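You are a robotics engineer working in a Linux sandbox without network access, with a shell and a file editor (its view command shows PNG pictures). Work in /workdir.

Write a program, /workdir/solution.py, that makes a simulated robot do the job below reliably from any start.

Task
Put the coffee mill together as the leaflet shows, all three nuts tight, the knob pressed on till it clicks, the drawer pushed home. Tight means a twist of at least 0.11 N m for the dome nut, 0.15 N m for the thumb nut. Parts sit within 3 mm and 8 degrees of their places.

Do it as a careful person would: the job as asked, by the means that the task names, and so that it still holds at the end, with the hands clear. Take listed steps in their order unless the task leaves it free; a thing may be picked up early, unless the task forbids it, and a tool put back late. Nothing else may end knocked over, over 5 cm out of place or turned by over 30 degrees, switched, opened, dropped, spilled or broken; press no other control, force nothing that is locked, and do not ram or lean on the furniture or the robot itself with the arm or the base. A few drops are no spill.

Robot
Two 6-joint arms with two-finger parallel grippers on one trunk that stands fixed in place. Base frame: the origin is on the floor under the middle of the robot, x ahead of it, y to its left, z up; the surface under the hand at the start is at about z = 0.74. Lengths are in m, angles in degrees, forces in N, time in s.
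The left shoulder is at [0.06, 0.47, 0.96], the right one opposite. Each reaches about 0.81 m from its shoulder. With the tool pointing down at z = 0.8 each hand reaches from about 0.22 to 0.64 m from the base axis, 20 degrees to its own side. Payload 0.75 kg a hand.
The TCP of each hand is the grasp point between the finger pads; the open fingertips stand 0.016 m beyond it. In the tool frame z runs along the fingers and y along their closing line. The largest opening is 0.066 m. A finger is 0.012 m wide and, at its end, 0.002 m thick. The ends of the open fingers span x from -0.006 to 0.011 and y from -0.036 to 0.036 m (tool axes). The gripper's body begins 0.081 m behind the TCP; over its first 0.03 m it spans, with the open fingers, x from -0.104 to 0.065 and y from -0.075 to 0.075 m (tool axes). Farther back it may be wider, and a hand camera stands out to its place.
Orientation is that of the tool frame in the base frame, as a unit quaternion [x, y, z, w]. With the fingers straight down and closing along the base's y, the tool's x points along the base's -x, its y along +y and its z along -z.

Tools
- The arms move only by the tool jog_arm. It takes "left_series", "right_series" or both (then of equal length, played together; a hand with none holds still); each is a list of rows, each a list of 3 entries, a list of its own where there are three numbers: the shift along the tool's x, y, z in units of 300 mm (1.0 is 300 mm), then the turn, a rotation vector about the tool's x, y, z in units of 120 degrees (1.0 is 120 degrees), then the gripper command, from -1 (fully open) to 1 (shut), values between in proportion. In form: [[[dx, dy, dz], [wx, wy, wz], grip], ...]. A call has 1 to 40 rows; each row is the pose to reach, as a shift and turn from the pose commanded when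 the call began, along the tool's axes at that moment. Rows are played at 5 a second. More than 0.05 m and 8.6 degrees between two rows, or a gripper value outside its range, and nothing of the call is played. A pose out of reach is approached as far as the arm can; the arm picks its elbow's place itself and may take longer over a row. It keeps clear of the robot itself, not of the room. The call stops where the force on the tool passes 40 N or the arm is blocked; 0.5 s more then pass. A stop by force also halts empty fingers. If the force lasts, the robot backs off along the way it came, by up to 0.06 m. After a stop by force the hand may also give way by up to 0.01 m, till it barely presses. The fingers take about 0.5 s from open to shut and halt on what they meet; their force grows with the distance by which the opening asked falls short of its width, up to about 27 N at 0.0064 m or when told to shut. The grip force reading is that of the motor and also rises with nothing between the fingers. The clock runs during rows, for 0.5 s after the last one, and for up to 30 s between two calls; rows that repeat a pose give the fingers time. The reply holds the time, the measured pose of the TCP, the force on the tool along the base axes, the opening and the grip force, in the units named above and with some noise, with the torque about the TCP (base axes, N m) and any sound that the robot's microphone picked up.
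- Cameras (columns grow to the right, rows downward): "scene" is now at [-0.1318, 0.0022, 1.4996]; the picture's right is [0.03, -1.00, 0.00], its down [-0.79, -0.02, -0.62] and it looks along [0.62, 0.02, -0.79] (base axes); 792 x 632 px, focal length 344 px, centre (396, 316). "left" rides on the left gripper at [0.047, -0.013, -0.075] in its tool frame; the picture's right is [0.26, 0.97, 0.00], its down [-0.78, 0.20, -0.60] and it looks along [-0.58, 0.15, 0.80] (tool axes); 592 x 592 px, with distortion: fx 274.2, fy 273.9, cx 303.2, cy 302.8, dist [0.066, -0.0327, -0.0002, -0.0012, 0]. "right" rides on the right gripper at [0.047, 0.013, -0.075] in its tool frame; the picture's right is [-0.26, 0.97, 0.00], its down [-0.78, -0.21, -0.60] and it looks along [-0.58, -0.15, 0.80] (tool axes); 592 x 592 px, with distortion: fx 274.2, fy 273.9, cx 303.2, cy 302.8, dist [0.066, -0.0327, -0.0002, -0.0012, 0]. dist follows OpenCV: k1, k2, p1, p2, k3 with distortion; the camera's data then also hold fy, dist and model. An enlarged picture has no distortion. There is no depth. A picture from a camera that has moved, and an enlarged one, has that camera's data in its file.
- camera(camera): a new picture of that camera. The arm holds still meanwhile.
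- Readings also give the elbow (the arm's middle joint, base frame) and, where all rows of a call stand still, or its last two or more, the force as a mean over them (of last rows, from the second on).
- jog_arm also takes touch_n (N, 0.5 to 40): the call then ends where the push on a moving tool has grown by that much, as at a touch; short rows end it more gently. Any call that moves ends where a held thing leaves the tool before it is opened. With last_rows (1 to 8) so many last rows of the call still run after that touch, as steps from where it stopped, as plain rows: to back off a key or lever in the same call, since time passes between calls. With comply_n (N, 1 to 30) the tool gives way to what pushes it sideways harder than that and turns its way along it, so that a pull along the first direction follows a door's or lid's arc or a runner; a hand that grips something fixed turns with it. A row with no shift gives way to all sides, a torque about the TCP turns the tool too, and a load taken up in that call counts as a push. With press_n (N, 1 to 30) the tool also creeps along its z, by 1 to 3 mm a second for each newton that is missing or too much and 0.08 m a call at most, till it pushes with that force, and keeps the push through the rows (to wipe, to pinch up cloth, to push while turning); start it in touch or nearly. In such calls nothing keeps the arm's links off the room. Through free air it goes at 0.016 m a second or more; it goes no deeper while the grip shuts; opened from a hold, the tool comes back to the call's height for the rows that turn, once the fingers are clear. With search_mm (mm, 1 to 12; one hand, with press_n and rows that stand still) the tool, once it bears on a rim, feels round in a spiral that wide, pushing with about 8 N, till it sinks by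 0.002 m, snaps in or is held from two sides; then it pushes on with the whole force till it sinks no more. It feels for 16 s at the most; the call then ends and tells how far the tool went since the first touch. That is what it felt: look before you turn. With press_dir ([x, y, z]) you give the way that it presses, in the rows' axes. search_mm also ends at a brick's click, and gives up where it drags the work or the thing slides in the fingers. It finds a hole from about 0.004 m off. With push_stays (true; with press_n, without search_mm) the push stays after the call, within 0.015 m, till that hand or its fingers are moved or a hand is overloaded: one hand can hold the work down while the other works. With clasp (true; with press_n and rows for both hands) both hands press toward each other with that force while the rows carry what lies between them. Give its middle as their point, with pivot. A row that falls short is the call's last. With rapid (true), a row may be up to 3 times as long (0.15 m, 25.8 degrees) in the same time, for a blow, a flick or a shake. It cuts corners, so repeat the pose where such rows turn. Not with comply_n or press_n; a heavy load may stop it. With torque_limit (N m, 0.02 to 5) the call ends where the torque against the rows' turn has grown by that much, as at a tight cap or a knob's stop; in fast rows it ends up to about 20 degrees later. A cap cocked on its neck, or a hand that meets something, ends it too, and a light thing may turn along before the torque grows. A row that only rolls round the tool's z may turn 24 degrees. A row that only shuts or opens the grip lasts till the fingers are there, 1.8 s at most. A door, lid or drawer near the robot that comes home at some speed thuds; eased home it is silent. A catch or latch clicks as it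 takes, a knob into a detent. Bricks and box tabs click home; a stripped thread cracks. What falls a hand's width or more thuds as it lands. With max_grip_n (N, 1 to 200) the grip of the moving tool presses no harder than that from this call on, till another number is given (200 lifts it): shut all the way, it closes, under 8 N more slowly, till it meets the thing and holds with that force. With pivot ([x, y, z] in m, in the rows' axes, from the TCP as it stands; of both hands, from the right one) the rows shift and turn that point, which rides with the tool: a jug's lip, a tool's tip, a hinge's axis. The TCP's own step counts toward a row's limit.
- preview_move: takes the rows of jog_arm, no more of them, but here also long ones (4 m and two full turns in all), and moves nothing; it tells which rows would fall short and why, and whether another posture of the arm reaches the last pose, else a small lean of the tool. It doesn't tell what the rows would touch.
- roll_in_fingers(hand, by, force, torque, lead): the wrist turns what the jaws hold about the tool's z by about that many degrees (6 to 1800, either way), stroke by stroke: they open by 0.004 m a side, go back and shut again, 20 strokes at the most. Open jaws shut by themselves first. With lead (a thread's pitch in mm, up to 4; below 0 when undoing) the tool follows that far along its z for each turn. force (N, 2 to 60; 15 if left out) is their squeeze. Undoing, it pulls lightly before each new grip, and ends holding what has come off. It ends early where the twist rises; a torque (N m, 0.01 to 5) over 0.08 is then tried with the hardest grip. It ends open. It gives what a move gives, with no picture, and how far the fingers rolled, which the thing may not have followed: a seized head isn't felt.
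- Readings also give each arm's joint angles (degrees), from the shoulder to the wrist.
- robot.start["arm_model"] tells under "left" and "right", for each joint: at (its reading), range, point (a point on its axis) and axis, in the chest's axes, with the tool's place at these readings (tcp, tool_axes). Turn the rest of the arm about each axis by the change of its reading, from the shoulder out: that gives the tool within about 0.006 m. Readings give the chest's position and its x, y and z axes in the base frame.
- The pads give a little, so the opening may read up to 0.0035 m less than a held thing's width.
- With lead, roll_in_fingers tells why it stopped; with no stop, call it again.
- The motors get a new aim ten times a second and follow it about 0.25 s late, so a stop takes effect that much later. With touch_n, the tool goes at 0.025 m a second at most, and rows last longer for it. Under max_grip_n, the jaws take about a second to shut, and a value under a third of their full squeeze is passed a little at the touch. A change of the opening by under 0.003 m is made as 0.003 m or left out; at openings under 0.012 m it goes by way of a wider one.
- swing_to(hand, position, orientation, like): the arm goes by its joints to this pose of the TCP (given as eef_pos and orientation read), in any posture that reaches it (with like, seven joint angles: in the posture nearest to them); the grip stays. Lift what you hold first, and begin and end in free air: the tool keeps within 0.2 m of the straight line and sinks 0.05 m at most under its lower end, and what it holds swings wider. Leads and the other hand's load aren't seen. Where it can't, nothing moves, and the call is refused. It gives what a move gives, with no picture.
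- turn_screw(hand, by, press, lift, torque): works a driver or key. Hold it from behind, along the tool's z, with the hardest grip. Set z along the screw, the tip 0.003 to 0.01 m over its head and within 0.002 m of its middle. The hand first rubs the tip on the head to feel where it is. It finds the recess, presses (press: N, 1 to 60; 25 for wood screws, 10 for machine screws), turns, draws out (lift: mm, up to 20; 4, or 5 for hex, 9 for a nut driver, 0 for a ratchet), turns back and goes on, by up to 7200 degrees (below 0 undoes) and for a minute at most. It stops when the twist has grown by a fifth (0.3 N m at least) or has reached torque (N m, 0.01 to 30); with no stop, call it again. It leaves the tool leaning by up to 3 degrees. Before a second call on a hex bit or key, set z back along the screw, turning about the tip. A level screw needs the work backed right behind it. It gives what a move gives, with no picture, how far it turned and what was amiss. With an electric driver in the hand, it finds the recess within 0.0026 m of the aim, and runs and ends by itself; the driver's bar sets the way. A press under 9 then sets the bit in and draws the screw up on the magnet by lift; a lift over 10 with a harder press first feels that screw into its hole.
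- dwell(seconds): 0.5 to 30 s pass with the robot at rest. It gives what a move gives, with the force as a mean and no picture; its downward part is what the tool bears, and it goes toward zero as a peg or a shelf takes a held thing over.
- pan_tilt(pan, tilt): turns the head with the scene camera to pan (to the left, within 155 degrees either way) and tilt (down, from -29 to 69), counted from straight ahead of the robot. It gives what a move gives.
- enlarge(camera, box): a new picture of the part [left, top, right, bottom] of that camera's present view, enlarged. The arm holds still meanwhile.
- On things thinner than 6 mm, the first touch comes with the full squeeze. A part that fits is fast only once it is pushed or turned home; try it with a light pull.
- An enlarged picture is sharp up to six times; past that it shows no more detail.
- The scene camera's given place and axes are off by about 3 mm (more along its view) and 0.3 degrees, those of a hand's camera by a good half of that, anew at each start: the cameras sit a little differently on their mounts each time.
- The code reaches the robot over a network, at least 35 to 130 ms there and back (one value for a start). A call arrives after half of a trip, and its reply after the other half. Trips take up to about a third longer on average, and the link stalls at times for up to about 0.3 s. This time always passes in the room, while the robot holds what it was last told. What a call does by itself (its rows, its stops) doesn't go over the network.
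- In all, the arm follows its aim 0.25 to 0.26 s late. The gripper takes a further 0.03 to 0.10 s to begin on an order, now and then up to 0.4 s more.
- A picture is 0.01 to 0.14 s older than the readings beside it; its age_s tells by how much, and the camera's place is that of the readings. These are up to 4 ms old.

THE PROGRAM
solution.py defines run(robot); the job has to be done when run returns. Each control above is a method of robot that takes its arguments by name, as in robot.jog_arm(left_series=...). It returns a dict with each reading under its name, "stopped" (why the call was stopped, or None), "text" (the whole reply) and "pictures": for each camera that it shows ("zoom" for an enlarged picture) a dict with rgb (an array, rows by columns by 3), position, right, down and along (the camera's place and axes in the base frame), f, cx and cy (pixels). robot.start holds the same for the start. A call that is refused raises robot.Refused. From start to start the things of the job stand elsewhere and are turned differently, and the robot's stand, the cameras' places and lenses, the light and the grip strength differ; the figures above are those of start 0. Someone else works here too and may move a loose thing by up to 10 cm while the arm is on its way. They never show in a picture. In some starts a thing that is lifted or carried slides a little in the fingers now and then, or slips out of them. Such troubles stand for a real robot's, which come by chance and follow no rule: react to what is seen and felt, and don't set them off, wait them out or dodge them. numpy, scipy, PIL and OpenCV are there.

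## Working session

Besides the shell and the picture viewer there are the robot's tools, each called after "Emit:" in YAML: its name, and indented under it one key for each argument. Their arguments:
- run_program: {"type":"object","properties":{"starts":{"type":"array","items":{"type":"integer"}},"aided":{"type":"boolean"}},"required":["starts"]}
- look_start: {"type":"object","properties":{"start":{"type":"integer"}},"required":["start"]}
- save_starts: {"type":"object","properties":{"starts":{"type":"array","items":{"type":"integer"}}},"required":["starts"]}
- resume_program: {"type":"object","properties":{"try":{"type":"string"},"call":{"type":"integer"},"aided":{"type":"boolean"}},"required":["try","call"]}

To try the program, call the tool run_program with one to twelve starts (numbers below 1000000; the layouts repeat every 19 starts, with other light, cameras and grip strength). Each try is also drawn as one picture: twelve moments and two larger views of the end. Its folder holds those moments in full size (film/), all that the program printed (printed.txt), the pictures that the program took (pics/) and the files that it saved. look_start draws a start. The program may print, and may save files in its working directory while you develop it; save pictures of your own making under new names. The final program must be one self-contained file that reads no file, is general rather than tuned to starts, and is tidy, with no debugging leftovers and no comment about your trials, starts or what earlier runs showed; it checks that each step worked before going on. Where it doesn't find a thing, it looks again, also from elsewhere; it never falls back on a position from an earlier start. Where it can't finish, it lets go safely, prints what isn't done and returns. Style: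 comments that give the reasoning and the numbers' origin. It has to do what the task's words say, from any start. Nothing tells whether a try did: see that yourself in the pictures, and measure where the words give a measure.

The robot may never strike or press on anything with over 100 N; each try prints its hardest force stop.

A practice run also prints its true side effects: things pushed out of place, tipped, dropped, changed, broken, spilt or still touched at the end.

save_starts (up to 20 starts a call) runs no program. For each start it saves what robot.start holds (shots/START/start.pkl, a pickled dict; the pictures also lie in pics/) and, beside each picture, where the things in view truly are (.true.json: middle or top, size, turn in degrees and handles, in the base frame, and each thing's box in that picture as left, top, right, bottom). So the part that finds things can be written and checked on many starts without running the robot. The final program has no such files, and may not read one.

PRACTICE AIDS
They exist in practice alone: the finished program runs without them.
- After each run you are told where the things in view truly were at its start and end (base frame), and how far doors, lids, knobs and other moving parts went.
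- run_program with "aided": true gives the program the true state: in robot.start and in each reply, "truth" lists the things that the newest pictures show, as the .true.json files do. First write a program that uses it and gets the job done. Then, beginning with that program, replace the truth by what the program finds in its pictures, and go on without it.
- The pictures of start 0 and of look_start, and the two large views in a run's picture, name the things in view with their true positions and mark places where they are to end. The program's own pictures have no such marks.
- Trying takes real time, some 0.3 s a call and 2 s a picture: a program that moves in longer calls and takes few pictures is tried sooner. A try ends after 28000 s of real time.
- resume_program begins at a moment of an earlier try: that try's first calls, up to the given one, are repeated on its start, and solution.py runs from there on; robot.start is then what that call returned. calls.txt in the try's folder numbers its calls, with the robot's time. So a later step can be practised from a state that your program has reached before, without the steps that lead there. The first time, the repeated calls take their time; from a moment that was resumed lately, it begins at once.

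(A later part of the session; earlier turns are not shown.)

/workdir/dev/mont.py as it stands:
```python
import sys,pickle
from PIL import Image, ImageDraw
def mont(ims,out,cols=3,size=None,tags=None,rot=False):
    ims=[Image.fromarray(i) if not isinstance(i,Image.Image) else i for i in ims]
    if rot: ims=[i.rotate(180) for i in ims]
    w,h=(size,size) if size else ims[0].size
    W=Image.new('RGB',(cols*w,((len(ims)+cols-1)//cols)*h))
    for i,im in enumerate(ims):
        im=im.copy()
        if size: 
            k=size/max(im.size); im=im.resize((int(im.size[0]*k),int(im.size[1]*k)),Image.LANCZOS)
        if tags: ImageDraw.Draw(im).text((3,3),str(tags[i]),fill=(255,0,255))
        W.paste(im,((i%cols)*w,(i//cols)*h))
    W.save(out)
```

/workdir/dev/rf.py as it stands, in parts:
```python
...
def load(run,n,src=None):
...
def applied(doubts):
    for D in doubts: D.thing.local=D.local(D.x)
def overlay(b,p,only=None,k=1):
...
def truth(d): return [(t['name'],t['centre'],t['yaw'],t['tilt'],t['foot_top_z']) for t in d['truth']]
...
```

```bash
cd /workdir; grep -v creep runs/031_start0/printed.txt | cut -c1-260 | grep -v "^ fit"
```

```text
plan thumb nut left 0.17 tilt 0.0
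pick thumb nut left miss [0.3 0.1 0.3] [ 0.  -0.2 -0.1]
gap 0.02 0.0209
gate -1.5703168881822105 [-0.3 -1.   0.6]
left 0.5310029402156857
height thumb nut [-0.3  0.6  7. ] 0.431223553905106 -2.7209084230005315e-05
on thread 0.007006435361252561
height thumb nut [-0.6  0.6  6.6] 0.3739222737167695 -1.801794850809512e-05
height thumb nut [-0.1  0.   5.8] 0.0 0.0
0 True twist 0.0 gap 0.02 hand [-0.8 -0.6 -0.6] [ 3.2 -4.5 -0.3] [([0.363, 0.092, 0.786], -7.0, [0.74, 0.833]), ([0.294, 0.101, 0.84], 112.0, [0.829, 0.851])]
height thumb nut [-0.2  0.1  5.5] 0.0 0.0
1 True twist -0.01 gap 0.02 hand [-1.  -0.7 -0.5] [ 2.7 -7.6  0.1] [([0.363, 0.092, 0.786], -7.0, [0.74, 0.833]), ([0.293, 0.101, 0.84], -62.0, [0.829, 0.851])]
height thumb nut [-0.3  0.   4.6] 0.0 0.0
2 True twist 0.03 gap 0.02 hand [ 0.  -0.1 -0.2] [-3.   3.8  0. ] [([0.363, 0.092, 0.786], -7.0, [0.74, 0.833]), ([0.293, 0.1, 0.839], 82.0, [0.828, 0.85])]
height thumb nut [-0.4  0.   4.3] 0.0 0.0
3 True twist -0.01 gap 0.02 hand [-0.2 -0.2 -1.1] [-2.7  1.5 -0.3] [([0.362, 0.092, 0.786], -7.0, [0.74, 0.833]), ([0.293, 0.101, 0.839], -125.0, [0.828, 0.85])]
height thumb nut [-0.4  0.   3.9] 0.0 0.0
4 True twist -0.0 gap 0.0205 hand [-0.8 -0.5 -1.7] [-2.   1.9 -0.1] [([0.362, 0.092, 0.786], -7.0, [0.74, 0.833]), ([0.292, 0.101, 0.838], 36.0, [0.827, 0.849])]
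height thumb nut [-0.5 -0.   3.6] 0.0 0.0
5 True twist 0.05 gap 0.02 hand [-0.9 -0.6 -2. ] [ 0.8 -2.2 -0.7] [([0.362, 0.092, 0.786], -7.0, [0.74, 0.833]), ([0.292, 0.1, 0.838], -159.0, [0.826, 0.849])]
height thumb nut [-0.4 -0.1  3.3] 0.0 0.0
6 True twist 0.11 gap 0.02 hand [-0.9 -0.5 -1.6] [-0.4 -1.3 -0.1] [([0.362, 0.091, 0.786], -7.0, [0.74, 0.833]), ([0.292, 0.099, 0.837], -9.0, [0.826, 0.848])]
height thumb nut [-0.5 -0.1  2.6] 0.0 0.0
7 True twist 0.02 gap 0.0205 hand [-0.1 -0.  -2.3] [ 1.9 -2.4  0.7] [([0.362, 0.091, 0.786], -7.0, [0.74, 0.833]), ([0.292, 0.099, 0.836], 126.0, [0.825, 0.847])]
height thumb nut [-0.5 -0.1  2.2] 0.0 0.0
8 True twist 0.0 gap 0.0203 hand [-0.6 -0.3 -2.7] [-1.6  0.3  0.8] [([0.361, 0.091, 0.786], -6.0, [0.74, 0.833]), ([0.292, 0.099, 0.836], -79.0, [0.825, 0.847])]
height thumb nut [-0.5 -0.2  1.6] 0.0 0.0
9 True twist 0.06 gap 0.02 hand [-0.3 -0.2 -3.1] [ 2.6 -4.8  4.4] [([0.361, 0.09, 0.786], -6.0, [0.74, 0.833]), ([0.292, 0.098, 0.835], 82.0, [0.824, 0.846])]
height thumb nut [-0.5 -0.2  1.5] 0.0 0.0
10 True twist 0.17 gap 0.02 hand [-0.6 -0.3 -3.4] [-1.2  0.4  0.4] [([0.361, 0.09, 0.786], -6.0, [0.74, 0.833]), ([0.292, 0.097, 0.835], -3.0, [0.824, 0.846])]
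height thumb nut [-0.5 -0.2  1.5] 0.0 0.0
11 True twist 0.12 gap 0.02 hand [-0.6 -0.3 -3.2] [-1.1  1.   1. ] [([0.361, 0.09, 0.786], -6.0, [0.74, 0.833]), ([0.292, 0.097, 0.835], -3.0, [0.824, 0.846])]
height thumb nut [-0.3 -0.   0.9] 0.0 0.0
12 True twist 0.14 gap 0.02 hand [-0.4 -0.2 -3.5] [-2.3  1.3  2.5] [([0.361, 0.089, 0.786], -6.0, [0.74, 0.833]), ([0.291, 0.096, 0.835], -4.0, [0.824, 0.846])]
height thumb nut [-0.3  0.1  0.8] 0.0 0.0
13 True twist 0.14 gap 0.02 hand [-0.2 -0.1 -3.1] [-3.3  3.6  1.7] [([0.361, 0.089, 0.786], -6.0, [0.74, 0.833]), ([0.291, 0.096, 0.835], -4.0, [0.824, 0.846])]
height thumb nut [-0.3  0.1  0.8] 0.0 0.0
14 True twist 0.16 gap 0.02 hand [-0.4 -0.2 -3.5] [-2.1  1.1  1.8] [([0.361, 0.088, 0.786], -6.0, [0.74, 0.833]), ([0.291, 0.095, 0.835], -4.0, [0.824, 0.846])]
height thumb nut [-0.3  0.2  0.8] 0.0 0.0
15 True twist 0.08 gap 0.02 hand [-0.3 -0.2 -3.3] [-2.5  2.3  0. ] [([0.361, 0.088, 0.786], -5.0, [0.74, 0.833]), ([0.291, 0.095, 0.835], -5.0, [0.824, 0.846])]
=== down at call 281 t 478.5 cpu 20
0 twist 0.178 48.8 48.299552685593696 [ 2.9 -4.2  2.1]
1 twist 0.129 47.9 47.29955268559369 [ 1.7 -3.9  3. ]
2 twist 0.132 47.3 46.29955268559369 [-1.1  2.7 -2.3]
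3 twist 0.07 45.7 45.299552685593696 [ 0.4 -1.2 -0.3]
4 twist 0.019 44.4 44.29955268559369 [ 0.  -1.3  0.2]
5 twist 0.151 44.1 43.29955268559369 [-1.   2.2 -1.5]
6 twist 0.069 42.6 42.29955268559369 [ 1.  -2.2 -0.6]
7 twist 0.06 41.8 41.29955268559368 [ 0.5 -1.4  1.6]
8 twist 0.192 41.3 40.299552685593696 [-2.   3.2 -2.1]
9 twist 0.14 39.6 39.29955268559369 [-2.5  1.4 -0.2]
10 twist 0.211 38.9 38.29955268559369 [-3.1  5.  -2.5]
11 twist 0.208 38.3 37.29955268559369 [ 2.2 -4.8  2.6]
12 twist 0.239 37.3 36.29955268559369 [ 1.9 -4.2  2.8]
13 twist 0.249 36.3 35.29955268559368 [ 2.3 -4.9  2.1]
14 twist 0.279 35.3 34.29955268559369 [ 2.  -3.5  3.2]
15 twist 0.299 34.4 33.29955268559368 [ 1.4 -4.4  2.3]
16 twist 0.279 33.5 32.299552685593675 [ 1.8 -4.9  3.1]
17 twist 0.288 32.6 31.299552685593664 [ 2.1 -4.4  2.3]
18 twist 0.309 31.7 30.299552685593675 [ 2.6 -5.   3.5]
19 twist 0.299 30.600000000000005 29.299552685593667 [ 1.8 -3.4  2.8]
20 twist 0.349 29.699999999999996 28.299552685593675 [ 1.6 -3.7  3.3]
21 twist 0.339 28.899999999999995 27.29955268559367 [ 1.6 -3.9  3.8]
22 twist 0.319 27.5 26.299552685593675 [ 0.5 -3.5  4. ]
23 twist 0.349 26.7 25.29955268559367 [ 2.  -3.8  3.6]
24 twist 0.359 25.7 24.29955268559367 [ 2.3 -3.6  3.4]
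height thumb nut [-0.3  0.3  1.1] 0.0 0.0
[([0.361, 0.088, 0.786], -5.0, [0.74, 0.833]), ([0.291, 0.094, 0.835], -12.0, [0.824, 0.846])]
=== nut0 at call 315 t 509.8 cpu 21
plan bush left 0.13 tilt 10.000000000000028
pick bush left miss [-0.2  0.6 -0.1] [-0.1 -0.2 -0.1]
gap 0.0203 0.022
gate 0.4480755186715424 [-0.2 -0.5 -1.4]
left 1.0160446811471324
height bush [ 0.1 -0.4  1.1] 0.9092807101420969 -1.9186383868172772e-05
check bush [ 0.1 -0.2  0.8] 0.4699565680866209 [([0.361, 0.088, 0.786], -5.0, 0, [0.74, 0.833]), ([0.361, 0.088, 0.858], 107.0, 0, [0.849, 0.867])]
=== bush at call 376 t 566.2 cpu 24
plan spring left 0.0 tilt 0.0
pick spring left miss [ 2.3 -0.1 -0.3] [ 0.   0.4 -0.1]
gap 0.0143 0.0148
gate -1.3499367641490734 [ 0.  -0.2  0.3]
left 2.5503212462330005
height spring [-0.4  0.8  3.2] 1.8479849656563707 2.5033997740145483e-05
gate 0.543819448326377 [ 0.1  0.5 -1.5]
left 3.320328089664759
height spring [-0.5  0.5  3.1] 3.2554273692846345 -7.727359054876662e-06
   [464 jog_arm] stopped in row 3 (left hand): it sank and bears again, or is held from two sides; the commanded pose is now the measured one the left tool went since the first touch: [0.0003, -0.001, -0.001] | stopped in row 3 (left hand): it sank and bears a
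height spring [-0.7  0.6  3.3] 2.643108945351594 -8.748005753931506e-06
gate -0.3583444498553856 [-0.  -0.  -0.6]
left 3.387475529155193
height spring [-0.6  0.5  3.3] 4.031591662328447 2.005330268855785e-05
gate 0.31948770573697605 [ 0.1  0.1 -1.3]
left 4.837617696371255
height spring [-0.9  0.8  4.4] 2.1051325431370693 -1.2246111114061095e-05
   [546 jog_arm] None the left tool went since the first touch: [-0.0005, 0.0022, -0.0002]
height spring [-1.4  1.2  4.6] 3.0281836974926613 1.6235863194713776e-05
Traceback (most recent call last):
  File "solution.py", line 1585, in run
    job.put_in(job.the(kind), seats[kind]); checkpoint(job, kind.name.split()[0])
    ~~~~~~~~~~^^^^^^^^^^^^^^^^^^^^^^^^^^^^
  File "solution.py", line 1392, in put_in
    raise Trouble(f"the {thing.kind.name} does not go into its place")
<run_path>.Trouble: the spring does not go into its place
```

```bash
cd /workdir; ls -l --time-style=full-iso runs/031_start0/fit0{29,31,40,50,55,58,65}.pkl runs/031_start0/printed.txt | cut -c30-; grep "^ fit" runs/031_start0/printed.txt | tail -14 | cut -c1-200; cat > /tmp/t.py <<'E'
import sys; sys.path.insert(0,'/workdir/dev')
from rf import *
ims=[]
for n in (55,58,60,64):
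    b,pics,D,d=load('031_start0',n); applied(D); print([t for t in truth(d) if t[1][2]>.8]); ims+=[overlay(b,p) for p in pics[-1:]]
mont(ims,'/tmp/a.png',4,size=500)
E
python /tmp/t.py
```

```text
8 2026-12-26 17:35:27.314470205 +0000 runs/031_start0/fit029.pkl
1 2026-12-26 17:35:56.324439833 +0000 runs/031_start0/fit031.pkl
0 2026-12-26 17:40:47.200247353 +0000 runs/031_start0/fit040.pkl
2 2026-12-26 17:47:24.796550586 +0000 runs/031_start0/fit050.pkl
3 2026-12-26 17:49:49.643285313 +0000 runs/031_start0/fit055.pkl
4 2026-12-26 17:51:51.162278896 +0000 runs/031_start0/fit058.pkl
4 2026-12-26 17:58:21.618428979 +0000 runs/031_start0/fit065.pkl
7 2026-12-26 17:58:29.232513125 +0000 runs/031_start0/printed.txt
 fit 52 call 371 t 560.2: bush [ 0. -0.1 -0.6] [-0.3 -0.6 0. ]; case [ 0.4 -0.5 -0.3] [-0.3 -0.  0.3]; cone burr [0. 0. 0.1] [0.3 0.1 0.3] | case:0.85(188)/0.00(0) cone:0.96(114)/0.98(51) ring:0.80(5)
 fit 53 call 376 t 566.2: case [-0.1 -0.2 0.2] [ 0.  0. -0.2]; cone burr [-0. 0. 0.] [-0.2 -0.2 -0.4]; bush [ 0.1 -0.2 0.8] [ 0.4 -0.3 0. ] | case:0.97(245)/0.00(0) cone:0.90(58)/0.83(167) ring:0.00(0
 fit 54 call 378 t 571.1: spring [ 7.3 -3.8 0.2] [0.2 0.1 0. ] | spring:0.76(234)
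 fit 55 call 380 t 573.5: spring [-0.7 -0.  0.6] [ 0. -0.2 0. ] | spring:0.64(228)
 fit 56 call 391 t 585.1: spring [ 0.9 -0.2 -4.1] [ 0.2 -0.2 0. ]; case [0.4 0.6 0.6] [ 0.3 -0.1 0.2]; cone burr [-0. -0. 0.] [-0.1 -0.1 -2. ] | case:0.93(211)/0.47(19) cone:0.93(41)/0.88(135) ring:0.
 fit 57 call 424 t 611.6: spring [ 0.3 -0.1 -0.8] [-0.6 -1.  0. ]; case [ 0. -0.1 -0.5] [-0.1 -0. -0. ]; cone burr [ 0. -0.  0.1] [0.1 0.6 5. ] | case:0.99(198)/0.00(0) cone:0.95(79)/0.94(109) ring:0.
 fit 58 call 427 t 614.7: spring [ 0.1 -0.  0.1] [0.5 1. 0. ]; case [-0.1 0.2 0.2] [ 0.2 -0.3 0. ]; cone burr [-0. -0. -0.] [ 0.2 -0.5 -1.3] | case:0.91(210)/0.21(19) cone:0.90(39)/0.89(125) ring:0.00
 fit 59 call 463 t 643.5: spring [ 0.1 0.1 -0.2] [ 0.8 -2.5 0. ]; case [ 0.2 -0.3 -0.5] [-0.3 0.3 -0. ]; cone burr [ 0. -0.  0.1] [ 0.2 0.9 -1.3] | case:0.96(198)/0.00(0) cone:0.94(79)/0.91(106) ring:
 fit 60 call 468 t 654.8: spring [ 0.4 -0.1 -1.2] [-1.2 1.6 0. ]; case [-0.3 -0.2 0.1] [ 0.1 -0.1 -0.1]; cone burr [ 0. -0. 0.] [ 0.4 0.1 -1. ] | case:1.00(191)/0.00(0) cone:0.96(80)/0.95(106) ring:0.
 fit 61 call 471 t 658.0: spring [0. 0. 0.2] [0.4 1.5 0. ]; case [0.5 0.1 0.4] [ 0.2 -0.3 -0.1]; cone burr [-0.  0. -0.1] [-0.9 -1. -2.1] | case:0.95(210)/0.61(18) cone:0.87(45)/0.82(141) ring:0.00(0)
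 fit 62 call 505 t 685.8: spring [ 0.1 -0. -0.6] [ 0.5 -2.9 0. ]; case [-0. -0.1 -0.3] [-0.3 0.3 0.2]; cone burr [ 0. -0.  0.2] [ 0.3 0.9 -2.6] | case:0.97(189)/0.00(0) cone:0.95(82)/0.93(105) ring:0.
 fit 63 call 508 t 689.5: spring [ 0.3 -0.1 -0.5] [0.1 0.3 0. ]; case [-0.2 0.  0.2] [-0.1 -0.3 -0. ]; cone burr [-0. -0. -0.1] [-0.1 -0.8 -1.8] | case:0.96(209)/0.56(18) cone:0.83(46)/0.83(147) ring:
 fit 64 call 545 t 719.5: spring [ 0.1 -0.1 -0.4] [-0.3 -0.5 0. ]; case [ 0.3 0.1 -0.1] [ 0.  0.3 -0.1]; cone burr [ 0. -0.  0.1] [0.6 0.9 5. ] | case:0.99(196)/0.00(0) cone:0.94(79)/0.95(103) ring:0.
 fit 65 call 549 t 738.9: spring [ 0.1 -0. -0.3] [ 0.2 -1.  0. ]; case [-0.2 -0.4 -0.1] [-0.2 0. -0. ]; cone burr [-0.  0. -0.1] [-0.9 -0.4 2.6] | case:0.95(198)/0.00(0) cone:0.90(78)/0.95(108) ring:0
[('cone burr', [0.361, 0.088, 0.856], -10.0, 0, [0.8, 0.912]), ('ring burr', [0.361, 0.088, 0.823], -5.0, 0, [0.812, 0.834]), ('bean hopper', [0.361, 0.088, 0.839], -5.0, 0, [0.82, 0.858]), ('shaft bush', [0.361, 0.088, 0.858], 107.0, 0, [0.849, 0.867]), ('thumb nut', [0.291, 0.094, 0.835], -12.0, 0, [0.824, 0.846]), ('coffee mill leaflet', [0.791, 0.051, 0.873], -91.0, 0, [0.74, 1.005])]
[('cone burr', [0.361, 0.088, 0.856], -13.0, 0, [0.8, 0.912]), ('ring burr', [0.361, 0.088, 0.823], -5.0, 0, [0.812, 0.834]), ('bean hopper', [0.361, 0.088, 0.839], -5.0, 0, [0.82, 0.858]), ('shaft bush', [0.361, 0.088, 0.858], 106.0, 0, [0.849, 0.867]), ('burr spring', [0.363, 0.09, 0.946], -52.0, 1, [0.938, 0.954]), ('thumb nut', [0.291, 0.094, 0.835], -12.0, 0, [0.824, 0.846]), ('coffee mill leaflet', [0.791, 0.051, 0.873], -91.0, 0, [0.74, 1.005])]
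[('cone burr', [0.362, 0.087, 0.856], -14.0, 1, [0.8, 0.913]), ('ring burr', [0.361, 0.088, 0.823], -5.0, 0, [0.812, 0.834]), ('bean hopper', [0.361, 0.088, 0.839], -5.0, 0, [0.82, 0.858]), ('shaft bush', [0.361, 0.087, 0.858], 106.0, 1, [0.849, 0.867]), ('burr spring', [0.363, 0.087, 0.875], -53.0, 1, [0.867, 0.883]), ('thumb nut', [0.291, 0.094, 0.835], -12.0, 0, [0.824, 0.846]), ('coffee mill leaflet', [0.791, 0.051, 0.873], -91.0, 0, [0.74, 1.005])]
[('cone burr', [0.362, 0.087, 0.856], -15.0, 1, [0.8, 0.913]), ('ring burr', [0.361, 0.088, 0.823], -5.0, 0, [0.812, 0.834]), ('bean hopper', [0.361, 0.088, 0.839], -5.0, 0, [0.82, 0.858]), ('shaft bush', [0.361, 0.087, 0.858], 108.0, 1, [0.849, 0.867]), ('burr spring', [0.363, 0.087, 0.875], -52.0, 2, [0.867, 0.884]), ('thumb nut', [0.291, 0.094, 0.835], -12.0, 0, [0.824, 0.846]), ('coffee mill leaflet', [0.791, 0.051, 0.873], -91.0, 0, [0.74, 1.005])]
```

View /tmp/a.png

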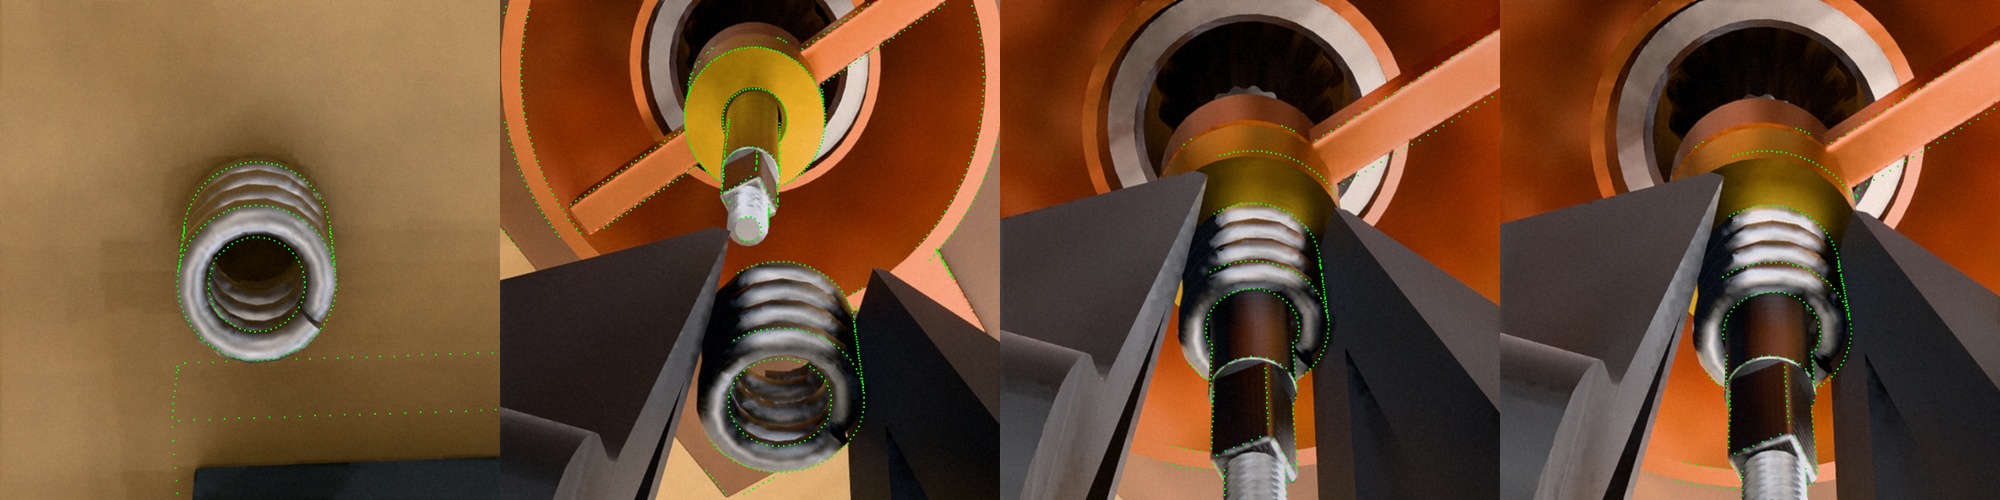

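```bash
cd /workdir; cat > solution.py <<'E'
import time
def run(robot):
    t=time.time()
    robot.dwell(seconds=20)
    print(round(t%10000), round(time.time()-t,1))
E
(for i in $(seq 12); do sleep 4; top -bn1 | head -12 | tail -6 | cut -c1-90; done > /tmp/top.txt 2>&1 &)
```

```text
(no output)
```

Emit:
run_program:
  starts: [0,1,2,3,4,5,6,7]
  aided: true

```text
start 0: the program ran to its end; ended at 21 s after 1 calls; force stops 0; side effects: none; picture: runs/032_start0/film.png
truly, at the start (base frame, m): mill case middle [0.414, 0.022, 0.786], turned -87.0 degrees; cone burr middle [0.498, 0.165, 0.796], turned 35.0 degrees; ring burr middle [0.309, 0.328, 0.751], turned 58.0 degrees; bean hopper middle [0.627, -0.275, 0.759], turned -20.0 degrees; shaft bush middle [0.598, 0.236, 0.749], turned 125.0 degrees; burr spring middle [0.45, 0.328, 0.748], turned -17.0 degrees; thrust collar middle [0.415, -0.384, 0.744], turned -62.0 degrees; mill crank middle [0.352, -0.258, 0.752], turned -51.0 degrees; grounds drawer middle [0.344, 0.219, 0.76], turned -8.0 degrees; thumb nut middle [0.413, 0.407, 0.751], turned 20.0 degrees; dome nut middle [0.357, -0.137, 0.748], turned 158.0 degrees; crank knob middle [0.459, -0.146, 0.753], turned -41.0 degrees; parts block middle [0.5, 0.39, 0.752], turned -90.0 degrees
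truly, at the end (base frame, m): mill case middle [0.414, 0.022, 0.786], turned -87.0 degrees; cone burr middle [0.498, 0.165, 0.796], turned 35.0 degrees; ring burr middle [0.309, 0.328, 0.751], turned 58.0 degrees; bean hopper middle [0.627, -0.275, 0.759], turned -20.0 degrees; shaft bush middle [0.598, 0.236, 0.749], turned 125.0 degrees; burr spring middle [0.45, 0.328, 0.748], turned -17.0 degrees; thrust collar middle [0.415, -0.384, 0.744], turned -62.0 degrees; mill crank middle [0.352, -0.258, 0.752], turned -51.0 degrees; grounds drawer middle [0.344, 0.219, 0.76], turned -8.0 degrees; thumb nut middle [0.413, 0.407, 0.751], turned 20.0 degrees; dome nut middle [0.357, -0.137, 0.748], turned 158.0 degrees; crank knob middle [0.459, -0.146, 0.753], turned -41.0 degrees; parts block middle [0.5, 0.39, 0.752], turned -90.0 degrees
8370 19.0

start 1: the program ran to its end; ended at 21 s after 1 calls; force stops 0; side effects: none; picture: runs/032_start1/film.png
truly, at the start (base frame, m): mill case middle [0.374, 0.015, 0.786], turned 111.0 degrees; cone burr middle [0.433, 0.292, 0.796], turned -53.0 degrees; ring burr middle [0.575, 0.14, 0.751], turned 68.0 degrees; bean hopper middle [0.397, -0.265, 0.759], turned -110.0 degrees; shaft bush middle [0.503, 0.524, 0.749], turned -99.0 degrees; burr spring middle [0.321, 0.227, 0.748], turned 91.0 degrees; thrust collar middle [0.6, -0.22, 0.744], turned 178.0 degrees; mill crank middle [0.562, 0.029, 0.752], turned 112.0 degrees; grounds drawer middle [0.558, -0.081, 0.76], turned 72.0 degrees; thumb nut middle [0.504, 0.264, 0.751], turned -94.0 degrees; thumb nut middle [0.645, -0.183, 0.751], turned 68.0 degrees; dome nut middle [0.521, -0.275, 0.748], turned 28.0 degrees; crank knob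 middle [0.582, -0.418, 0.753], turned 148.0 degrees
truly, at the end (base frame, m): mill case middle [0.374, 0.015, 0.786], turned 111.0 degrees; cone burr middle [0.433, 0.292, 0.796], turned -53.0 degrees; ring burr middle [0.575, 0.14, 0.751], turned 68.0 degrees; bean hopper middle [0.397, -0.265, 0.759], turned -110.0 degrees; shaft bush middle [0.503, 0.524, 0.749], turned -99.0 degrees; burr spring middle [0.321, 0.227, 0.748], turned 91.0 degrees; thrust collar middle [0.6, -0.22, 0.744], turned 178.0 degrees; mill crank middle [0.562, 0.029, 0.752], turned 112.0 degrees; grounds drawer middle [0.558, -0.081, 0.76], turned 72.0 degrees; thumb nut middle [0.504, 0.264, 0.751], turned -94.0 degrees; thumb nut middle [0.645, -0.183, 0.751], turned 68.0 degrees; dome nut middle [0.521, -0.275, 0.748], turned 28.0 degrees; crank knob middle [0.582, -0.418, 0.753], turned 148.0 degrees
8323 19.2

start 2: the program ran to its end; ended at 21 s after 1 calls; force stops 0; side effects: none; picture: runs/032_start2/film.png
truly, at the start (base frame, m): mill case middle [0.476, 0.104, 0.786], turned 176.0 degrees; cone burr middle [0.322, 0.41, 0.796], turned -38.0 degrees; ring burr middle [0.354, 0.294, 0.751], turned 177.0 degrees; bean hopper middle [0.486, -0.097, 0.759], turned -128.0 degrees; shaft bush middle [0.429, 0.287, 0.749], turned 62.0 degrees; burr spring middle [0.518, 0.536, 0.748], turned -86.0 degrees; thrust collar middle [0.325, -0.024, 0.744], turned -98.0 degrees; mill crank middle [0.353, -0.105, 0.752], turned 95.0 degrees; grounds drawer middle [0.528, 0.291, 0.76], turned -117.0 degrees; thumb nut middle [0.309, 0.145, 0.751], turned 129.0 degrees; thumb nut middle [0.635, -0.141, 0.751], turned 122.0 degrees; dome nut middle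 [0.427, -0.228, 0.748], turned -169.0 degrees; crank knob middle [0.319, -0.308, 0.753], turned 131.0 degrees
truly, at the end (base frame, m): mill case middle [0.476, 0.104, 0.786], turned 176.0 degrees; cone burr middle [0.322, 0.41, 0.796], turned -38.0 degrees; ring burr middle [0.354, 0.294, 0.751], turned 177.0 degrees; bean hopper middle [0.486, -0.097, 0.759], turned -128.0 degrees; shaft bush middle [0.429, 0.287, 0.749], turned 62.0 degrees; burr spring middle [0.518, 0.536, 0.748], turned -86.0 degrees; thrust collar middle [0.325, -0.024, 0.744], turned -98.0 degrees; mill crank middle [0.353, -0.105, 0.752], turned 95.0 degrees; grounds drawer middle [0.528, 0.291, 0.76], turned -117.0 degrees; thumb nut middle [0.309, 0.145, 0.751], turned 129.0 degrees; thumb nut middle [0.635, -0.141, 0.751], turned 122.0 degrees; dome nut middle [0.427, -0.228, 0.748], turned -169.0 degrees; crank knob middle [0.319, -0.308, 0.753], turned 131.0 degrees
8366 20.9

start 3: the program ran to its end; ended at 21 s after 1 calls; force stops 0; side effects: none; picture: runs/032_start3/film.png
truly, at the start (base frame, m): mill case middle [0.511, 0.061, 0.786], turned 36.0 degrees; cone burr middle [0.476, 0.489, 0.796], turned 144.0 degrees; ring burr middle [0.296, 0.106, 0.751], turned 173.0 degrees; bean hopper middle [0.513, -0.174, 0.759], turned -65.0 degrees; shaft bush middle [0.44, 0.299, 0.749], turned 14.0 degrees; burr spring middle [0.455, 0.354, 0.748], turned 177.0 degrees; thrust collar middle [0.324, -0.4, 0.744], turned 82.0 degrees; mill crank middle [0.332, -0.275, 0.752], turned -12.0 degrees; grounds drawer middle [0.392, 0.47, 0.76], turned -1.0 degrees; thumb nut middle [0.438, 0.244, 0.751], turned 76.0 degrees; thumb nut middle [0.414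, -0.304, 0.751], turned 33.0 degrees; dome nut middle [0.452, -0.354, 0.748], turned 97.0 degrees; crank knob middle [0.313, -0.018, 0.753], turned 138.0 degrees; parts block middle [0.5, 0.39, 0.752], turned -90.0 degrees
truly, at the end (base frame, m): mill case middle [0.511, 0.061, 0.786], turned 36.0 degrees; cone burr middle [0.476, 0.489, 0.796], turned 144.0 degrees; ring burr middle [0.296, 0.106, 0.751], turned 173.0 degrees; bean hopper middle [0.513, -0.174, 0.759], turned -65.0 degrees; shaft bush middle [0.44, 0.299, 0.749], turned 14.0 degrees; burr spring middle [0.455, 0.354, 0.748], turned 177.0 degrees; thrust collar middle [0.324, -0.4, 0.744], turned 82.0 degrees; mill crank middle [0.332, -0.275, 0.752], turned -12.0 degrees; grounds drawer middle [0.392, 0.47, 0.76], turned -1.0 degrees; thumb nut middle [0.438, 0.244, 0.751], turned 76.0 degrees; thumb nut middle [0.414, -0.304, 0.751], turned 33.0 degrees; dome nut middle [0.452, -0.354, 0.748], turned 97.0 degrees; crank knob middle [0.313, -0.018, 0.753], turned 138.0 degrees; parts block middle [0.5, 0.39, 0.752], turned -90.0 degrees
8373 19.9

start 4: the program ran to its end; ended at 21 s after 1 calls; force stops 0; side effects: none; picture: runs/032_start4/film.png
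truly, at the start (base frame, m): mill case middle [0.25, -0.143, 0.786], turned 85.0 degrees; ring burr middle [0.379, 0.056, 0.751], turned 27.0 degrees; bean hopper middle [0.443, -0.131, 0.759], turned -118.0 degrees; shaft bush middle [0.499, 0.303, 0.749], turned -16.0 degrees; burr spring middle [0.226, 0.419, 0.748], turned 64.0 degrees; thrust collar middle [0.35, -0.368, 0.744], turned 122.0 degrees; mill crank middle [0.485, 0.053, 0.752], turned -111.0 degrees; grounds drawer middle [0.356, 0.162, 0.76], turned -118.0 degrees; thumb nut middle [0.483, 0.144, 0.751], turned 135.0 degrees; thumb nut middle [0.261, 0.166, 0.751], turned 140.0 degrees; dome nut middle [0.415, -0.274, 0.748], turned -42.0 degrees; crank knob middle [0.331, -0.46, 0.753], turned -166.0 degrees; coffee mill leaflet middle [0.647, 0.038, 0.873], turned -87.0 degrees
truly, at the end (base frame, m): mill case middle [0.25, -0.143, 0.786], turned 85.0 degrees; ring burr middle [0.379, 0.056, 0.751], turned 27.0 degrees; bean hopper middle [0.443, -0.131, 0.759], turned -118.0 degrees; shaft bush middle [0.499, 0.303, 0.749], turned -16.0 degrees; burr spring middle [0.226, 0.419, 0.748], turned 64.0 degrees; thrust collar middle [0.35, -0.368, 0.744], turned 122.0 degrees; mill crank middle [0.485, 0.053, 0.752], turned -111.0 degrees; grounds drawer middle [0.356, 0.162, 0.76], turned -118.0 degrees; thumb nut middle [0.483, 0.144, 0.751], turned 135.0 degrees; thumb nut middle [0.261, 0.166, 0.751], turned 140.0 degrees; dome nut middle [0.415, -0.274, 0.748], turned -42.0 degrees; crank knob middle [0.331, -0.46, 0.753], turned -166.0 degrees; coffee mill leaflet middle [0.647, 0.038, 0.873], turned -87.0 degrees
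8321 20.0

start 5: the program ran to its end; ended at 21 s after 1 calls; force stops 0; side effects: none; picture: runs/032_start5/film.png
truly, at the start (base frame, m): mill case middle [0.498, 0.101, 0.786], turned 90.0 degrees; cone burr middle [0.291, 0.321, 0.749], turned -91.0 degrees; ring burr middle [0.366, 0.174, 0.751], turned -164.0 degrees; bean hopper middle [0.484, -0.135, 0.759], turned 68.0 degrees; shaft bush middle [0.53, 0.449, 0.749], turned 167.0 degrees; burr spring middle [0.278, 0.376, 0.748], turned -59.0 degrees; thrust collar middle [0.45, -0.276, 0.744], turned 43.0 degrees; mill crank middle [0.304, -0.159, 0.752], turned 116.0 degrees; grounds drawer middle [0.38, 0.479, 0.76], turned 90.0 degrees; thumb nut middle [0.368, -0.036, 0.751], turned -21.0 degrees; thumb nut middle [0.264, 0.068, 0.751], turned 132.0 degrees; dome nut middle [0.336, -0.279, 0.748], turned -152.0 degrees; crank knob middle [0.316, 0.066, 0.753], turned -102.0 degrees; parts block middle [0.394, 0.33, 0.752], turned -80.0 degrees; coffee mill leaflet middle [0.699, 0.063, 0.873], turned -88.0 degrees
truly, at the end (base frame, m): mill case middle [0.498, 0.101, 0.786], turned 90.0 degrees; cone burr middle [0.291, 0.321, 0.749], turned -91.0 degrees; ring burr middle [0.366, 0.174, 0.751], turned -164.0 degrees; bean hopper middle [0.484, -0.135, 0.759], turned 68.0 degrees; shaft bush middle [0.53, 0.449, 0.749], turned 167.0 degrees; burr spring middle [0.278, 0.376, 0.748], turned -59.0 degrees; thrust collar middle [0.45, -0.276, 0.744], turned 43.0 degrees; mill crank middle [0.304, -0.159, 0.752], turned 116.0 degrees; grounds drawer middle [0.38, 0.479, 0.76], turned 90.0 degrees; thumb nut middle [0.368, -0.036, 0.751], turned -21.0 degrees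; thumb nut middle [0.264, 0.068, 0.751], turned 132.0 degrees; dome nut middle [0.336, -0.279, 0.748], turned -152.0 degrees; crank knob middle [0.316, 0.066, 0.753], turned -102.0 degrees; parts block middle [0.394, 0.33, 0.752], turned -80.0 degrees; coffee mill leaflet middle [0.699, 0.063, 0.873], turned -88.0 degrees
8316 17.8

start 6: the program ran to its end; ended at 21 s after 1 calls; force stops 0; side effects: none; picture: runs/032_start6/film.png
truly, at the start (base frame, m): mill case middle [0.449, 0.098, 0.786], turned -3.0 degrees; cone burr middle [0.425, 0.573, 0.796], turned 66.0 degrees; ring burr middle [0.664, 0.425, 0.751], turned 76.0 degrees; bean hopper middle [0.563, -0.067, 0.759], turned 0.0 degrees; shaft bush middle [0.354, 0.397, 0.749], turned 147.0 degrees; burr spring middle [0.425, 0.291, 0.748], turned -160.0 degrees; thrust collar middle [0.342, -0.022, 0.744], turned -12.0 degrees; mill crank middle [0.497, -0.275, 0.752], turned 69.0 degrees; grounds drawer middle [0.521, 0.252, 0.76], turned 24.0 degrees; thumb nut middle [0.371, 0.241, 0.751], turned 146.0 degrees; thumb nut middle [0.557, -0.16, 0.751], turned -37.0 degrees; dome nut middle [0.504, -0.196, 0.748], turned -145.0 degrees; crank knob middle [0.409, -0.281, 0.753], turned -146.0 degrees
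truly, at the end (base frame, m): mill case middle [0.449, 0.098, 0.786], turned -3.0 degrees; cone burr middle [0.425, 0.573, 0.796], turned 66.0 degrees; ring burr middle [0.664, 0.425, 0.751], turned 76.0 degrees; bean hopper middle [0.563, -0.067, 0.759], turned 0.0 degrees; shaft bush middle [0.354, 0.397, 0.749], turned 147.0 degrees; burr spring middle [0.425, 0.291, 0.748], turned -160.0 degrees; thrust collar middle [0.342, -0.022, 0.744], turned -12.0 degrees; mill crank middle [0.497, -0.275, 0.752], turned 69.0 degrees; grounds drawer middle [0.521, 0.252, 0.76], turned 24.0 degrees; thumb nut middle [0.371, 0.241, 0.751], turned 146.0 degrees; thumb nut middle [0.557, -0.16, 0.751], turned -37.0 degrees; dome nut middle [0.504, -0.196, 0.748], turned -145.0 degrees; crank knob middle [0.409, -0.281, 0.753], turned -146.0 degrees
8322 19.7

start 7: the program ran to its end; ended at 21 s after 1 calls; force stops 0; side effects: none; picture: runs/032_start7/film.png
truly, at the start (base frame, m): mill case middle [0.454, 0.121, 0.786], turned 82.0 degrees; cone burr middle [0.55, 0.282, 0.796], turned 103.0 degrees; ring burr middle [0.319, 0.145, 0.751], turned 41.0 degrees; bean hopper middle [0.463, -0.198, 0.759], turned -4.0 degrees; shaft bush middle [0.532, 0.409, 0.749], turned 149.0 degrees; burr spring middle [0.534, 0.478, 0.748], turned -67.0 degrees; thrust collar middle [0.334, -0.103, 0.744], turned -149.0 degrees; mill crank middle [0.407, -0.336, 0.752], turned 141.0 degrees; grounds drawer middle [0.448, 0.287, 0.76], turned -95.0 degrees; thumb nut middle [0.321, 0.056, 0.751], turned 74.0 degrees; thumb nut middle [0.325, 0.259, 0.751], turned -63.0 degrees; dome nut middle [0.53, -0.288, 0.748], turned -44.0 degrees; crank knob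 middle [0.507, -0.054, 0.753], turned 54.0 degrees; coffee mill leaflet middle [0.727, 0.095, 0.873], turned -78.0 degrees
truly, at the end (base frame, m): mill case middle [0.454, 0.121, 0.786], turned 82.0 degrees; cone burr middle [0.55, 0.282, 0.796], turned 103.0 degrees; ring burr middle [0.319, 0.145, 0.751], turned 41.0 degrees; bean hopper middle [0.463, -0.198, 0.759], turned -4.0 degrees; shaft bush middle [0.532, 0.409, 0.749], turned 149.0 degrees; burr spring middle [0.534, 0.478, 0.748], turned -67.0 degrees; thrust collar middle [0.334, -0.103, 0.744], turned -149.0 degrees; mill crank middle [0.407, -0.336, 0.752], turned 141.0 degrees; grounds drawer middle [0.448, 0.287, 0.76], turned -95.0 degrees; thumb nut middle [0.321, 0.056, 0.751], turned 74.0 degrees; thumb nut middle [0.325, 0.259, 0.751], turned -63.0 degrees; dome nut middle [0.53, -0.288, 0.748], turned -44.0 degrees; crank knob middle [0.507, -0.054, 0.753], turned 54.0 degrees; coffee mill leaflet middle [0.727, 0.095, 0.873], turned -78.0 degrees
8372 19.2
```

```bash
cd /workdir; cat runs/032_start*/printed.txt; sed -n 13,30p /tmp/top.txt
```

```text
8370 19.0
8323 19.2
8366 20.9
8373 19.9
8321 20.0
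8316 17.8
8322 19.7
8372 19.2
  PID USER      PR  NI    VIRT    RES    SHR S  %CPU  %MEM     TIME+ COMMAND
    1 root      10 -10   65704  13384  10076 S   5.0   0.3   0:52.18 process_a+
    2 root      20   0       0      0      0 S   0.0   0.0   0:00.00 kthreadd
    3 root      20   0       0      0      0 S   0.0   0.0   0:00.00 pool_work+
    4 root       0 -20       0      0      0 I   0.0   0.0   0:00.00 kworker/R+
    5 root       0 -20       0      0      0 I   0.0   0.0   0:00.00 kworker/R+
  PID USER      PR  NI    VIRT    RES    SHR S  %CPU  %MEM     TIME+ COMMAND
    1 root      10 -10   65704  13384  10076 S   0.0   0.3   0:52.18 process_a+
    2 root      20   0       0      0      0 S   0.0   0.0   0:00.00 kthreadd
    3 root      20   0       0      0      0 S   0.0   0.0   0:00.00 pool_work+
    4 root       0 -20       0      0      0 I   0.0   0.0   0:00.00 kworker/R+
    5 root       0 -20       0      0      0 I   0.0   0.0   0:00.00 kworker/R+
  PID USER      PR  NI    VIRT    RES    SHR S  %CPU  %MEM     TIME+ COMMAND
  441 root      20   0   38052  20664   5560 S   5.0   0.5   1:08.68 python3.13
    1 root      10 -10   65704  13384  10076 S   0.0   0.3   0:52.19 process_a+
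    2 root      20   0       0      0      0 S   0.0   0.0   0:00.00 kthreadd
    3 root      20   0       0      0      0 S   0.0   0.0   0:00.00 pool_work+
    4 root       0 -20       0      0      0 I   0.0   0.0   0:00.00 kworker/R+
```

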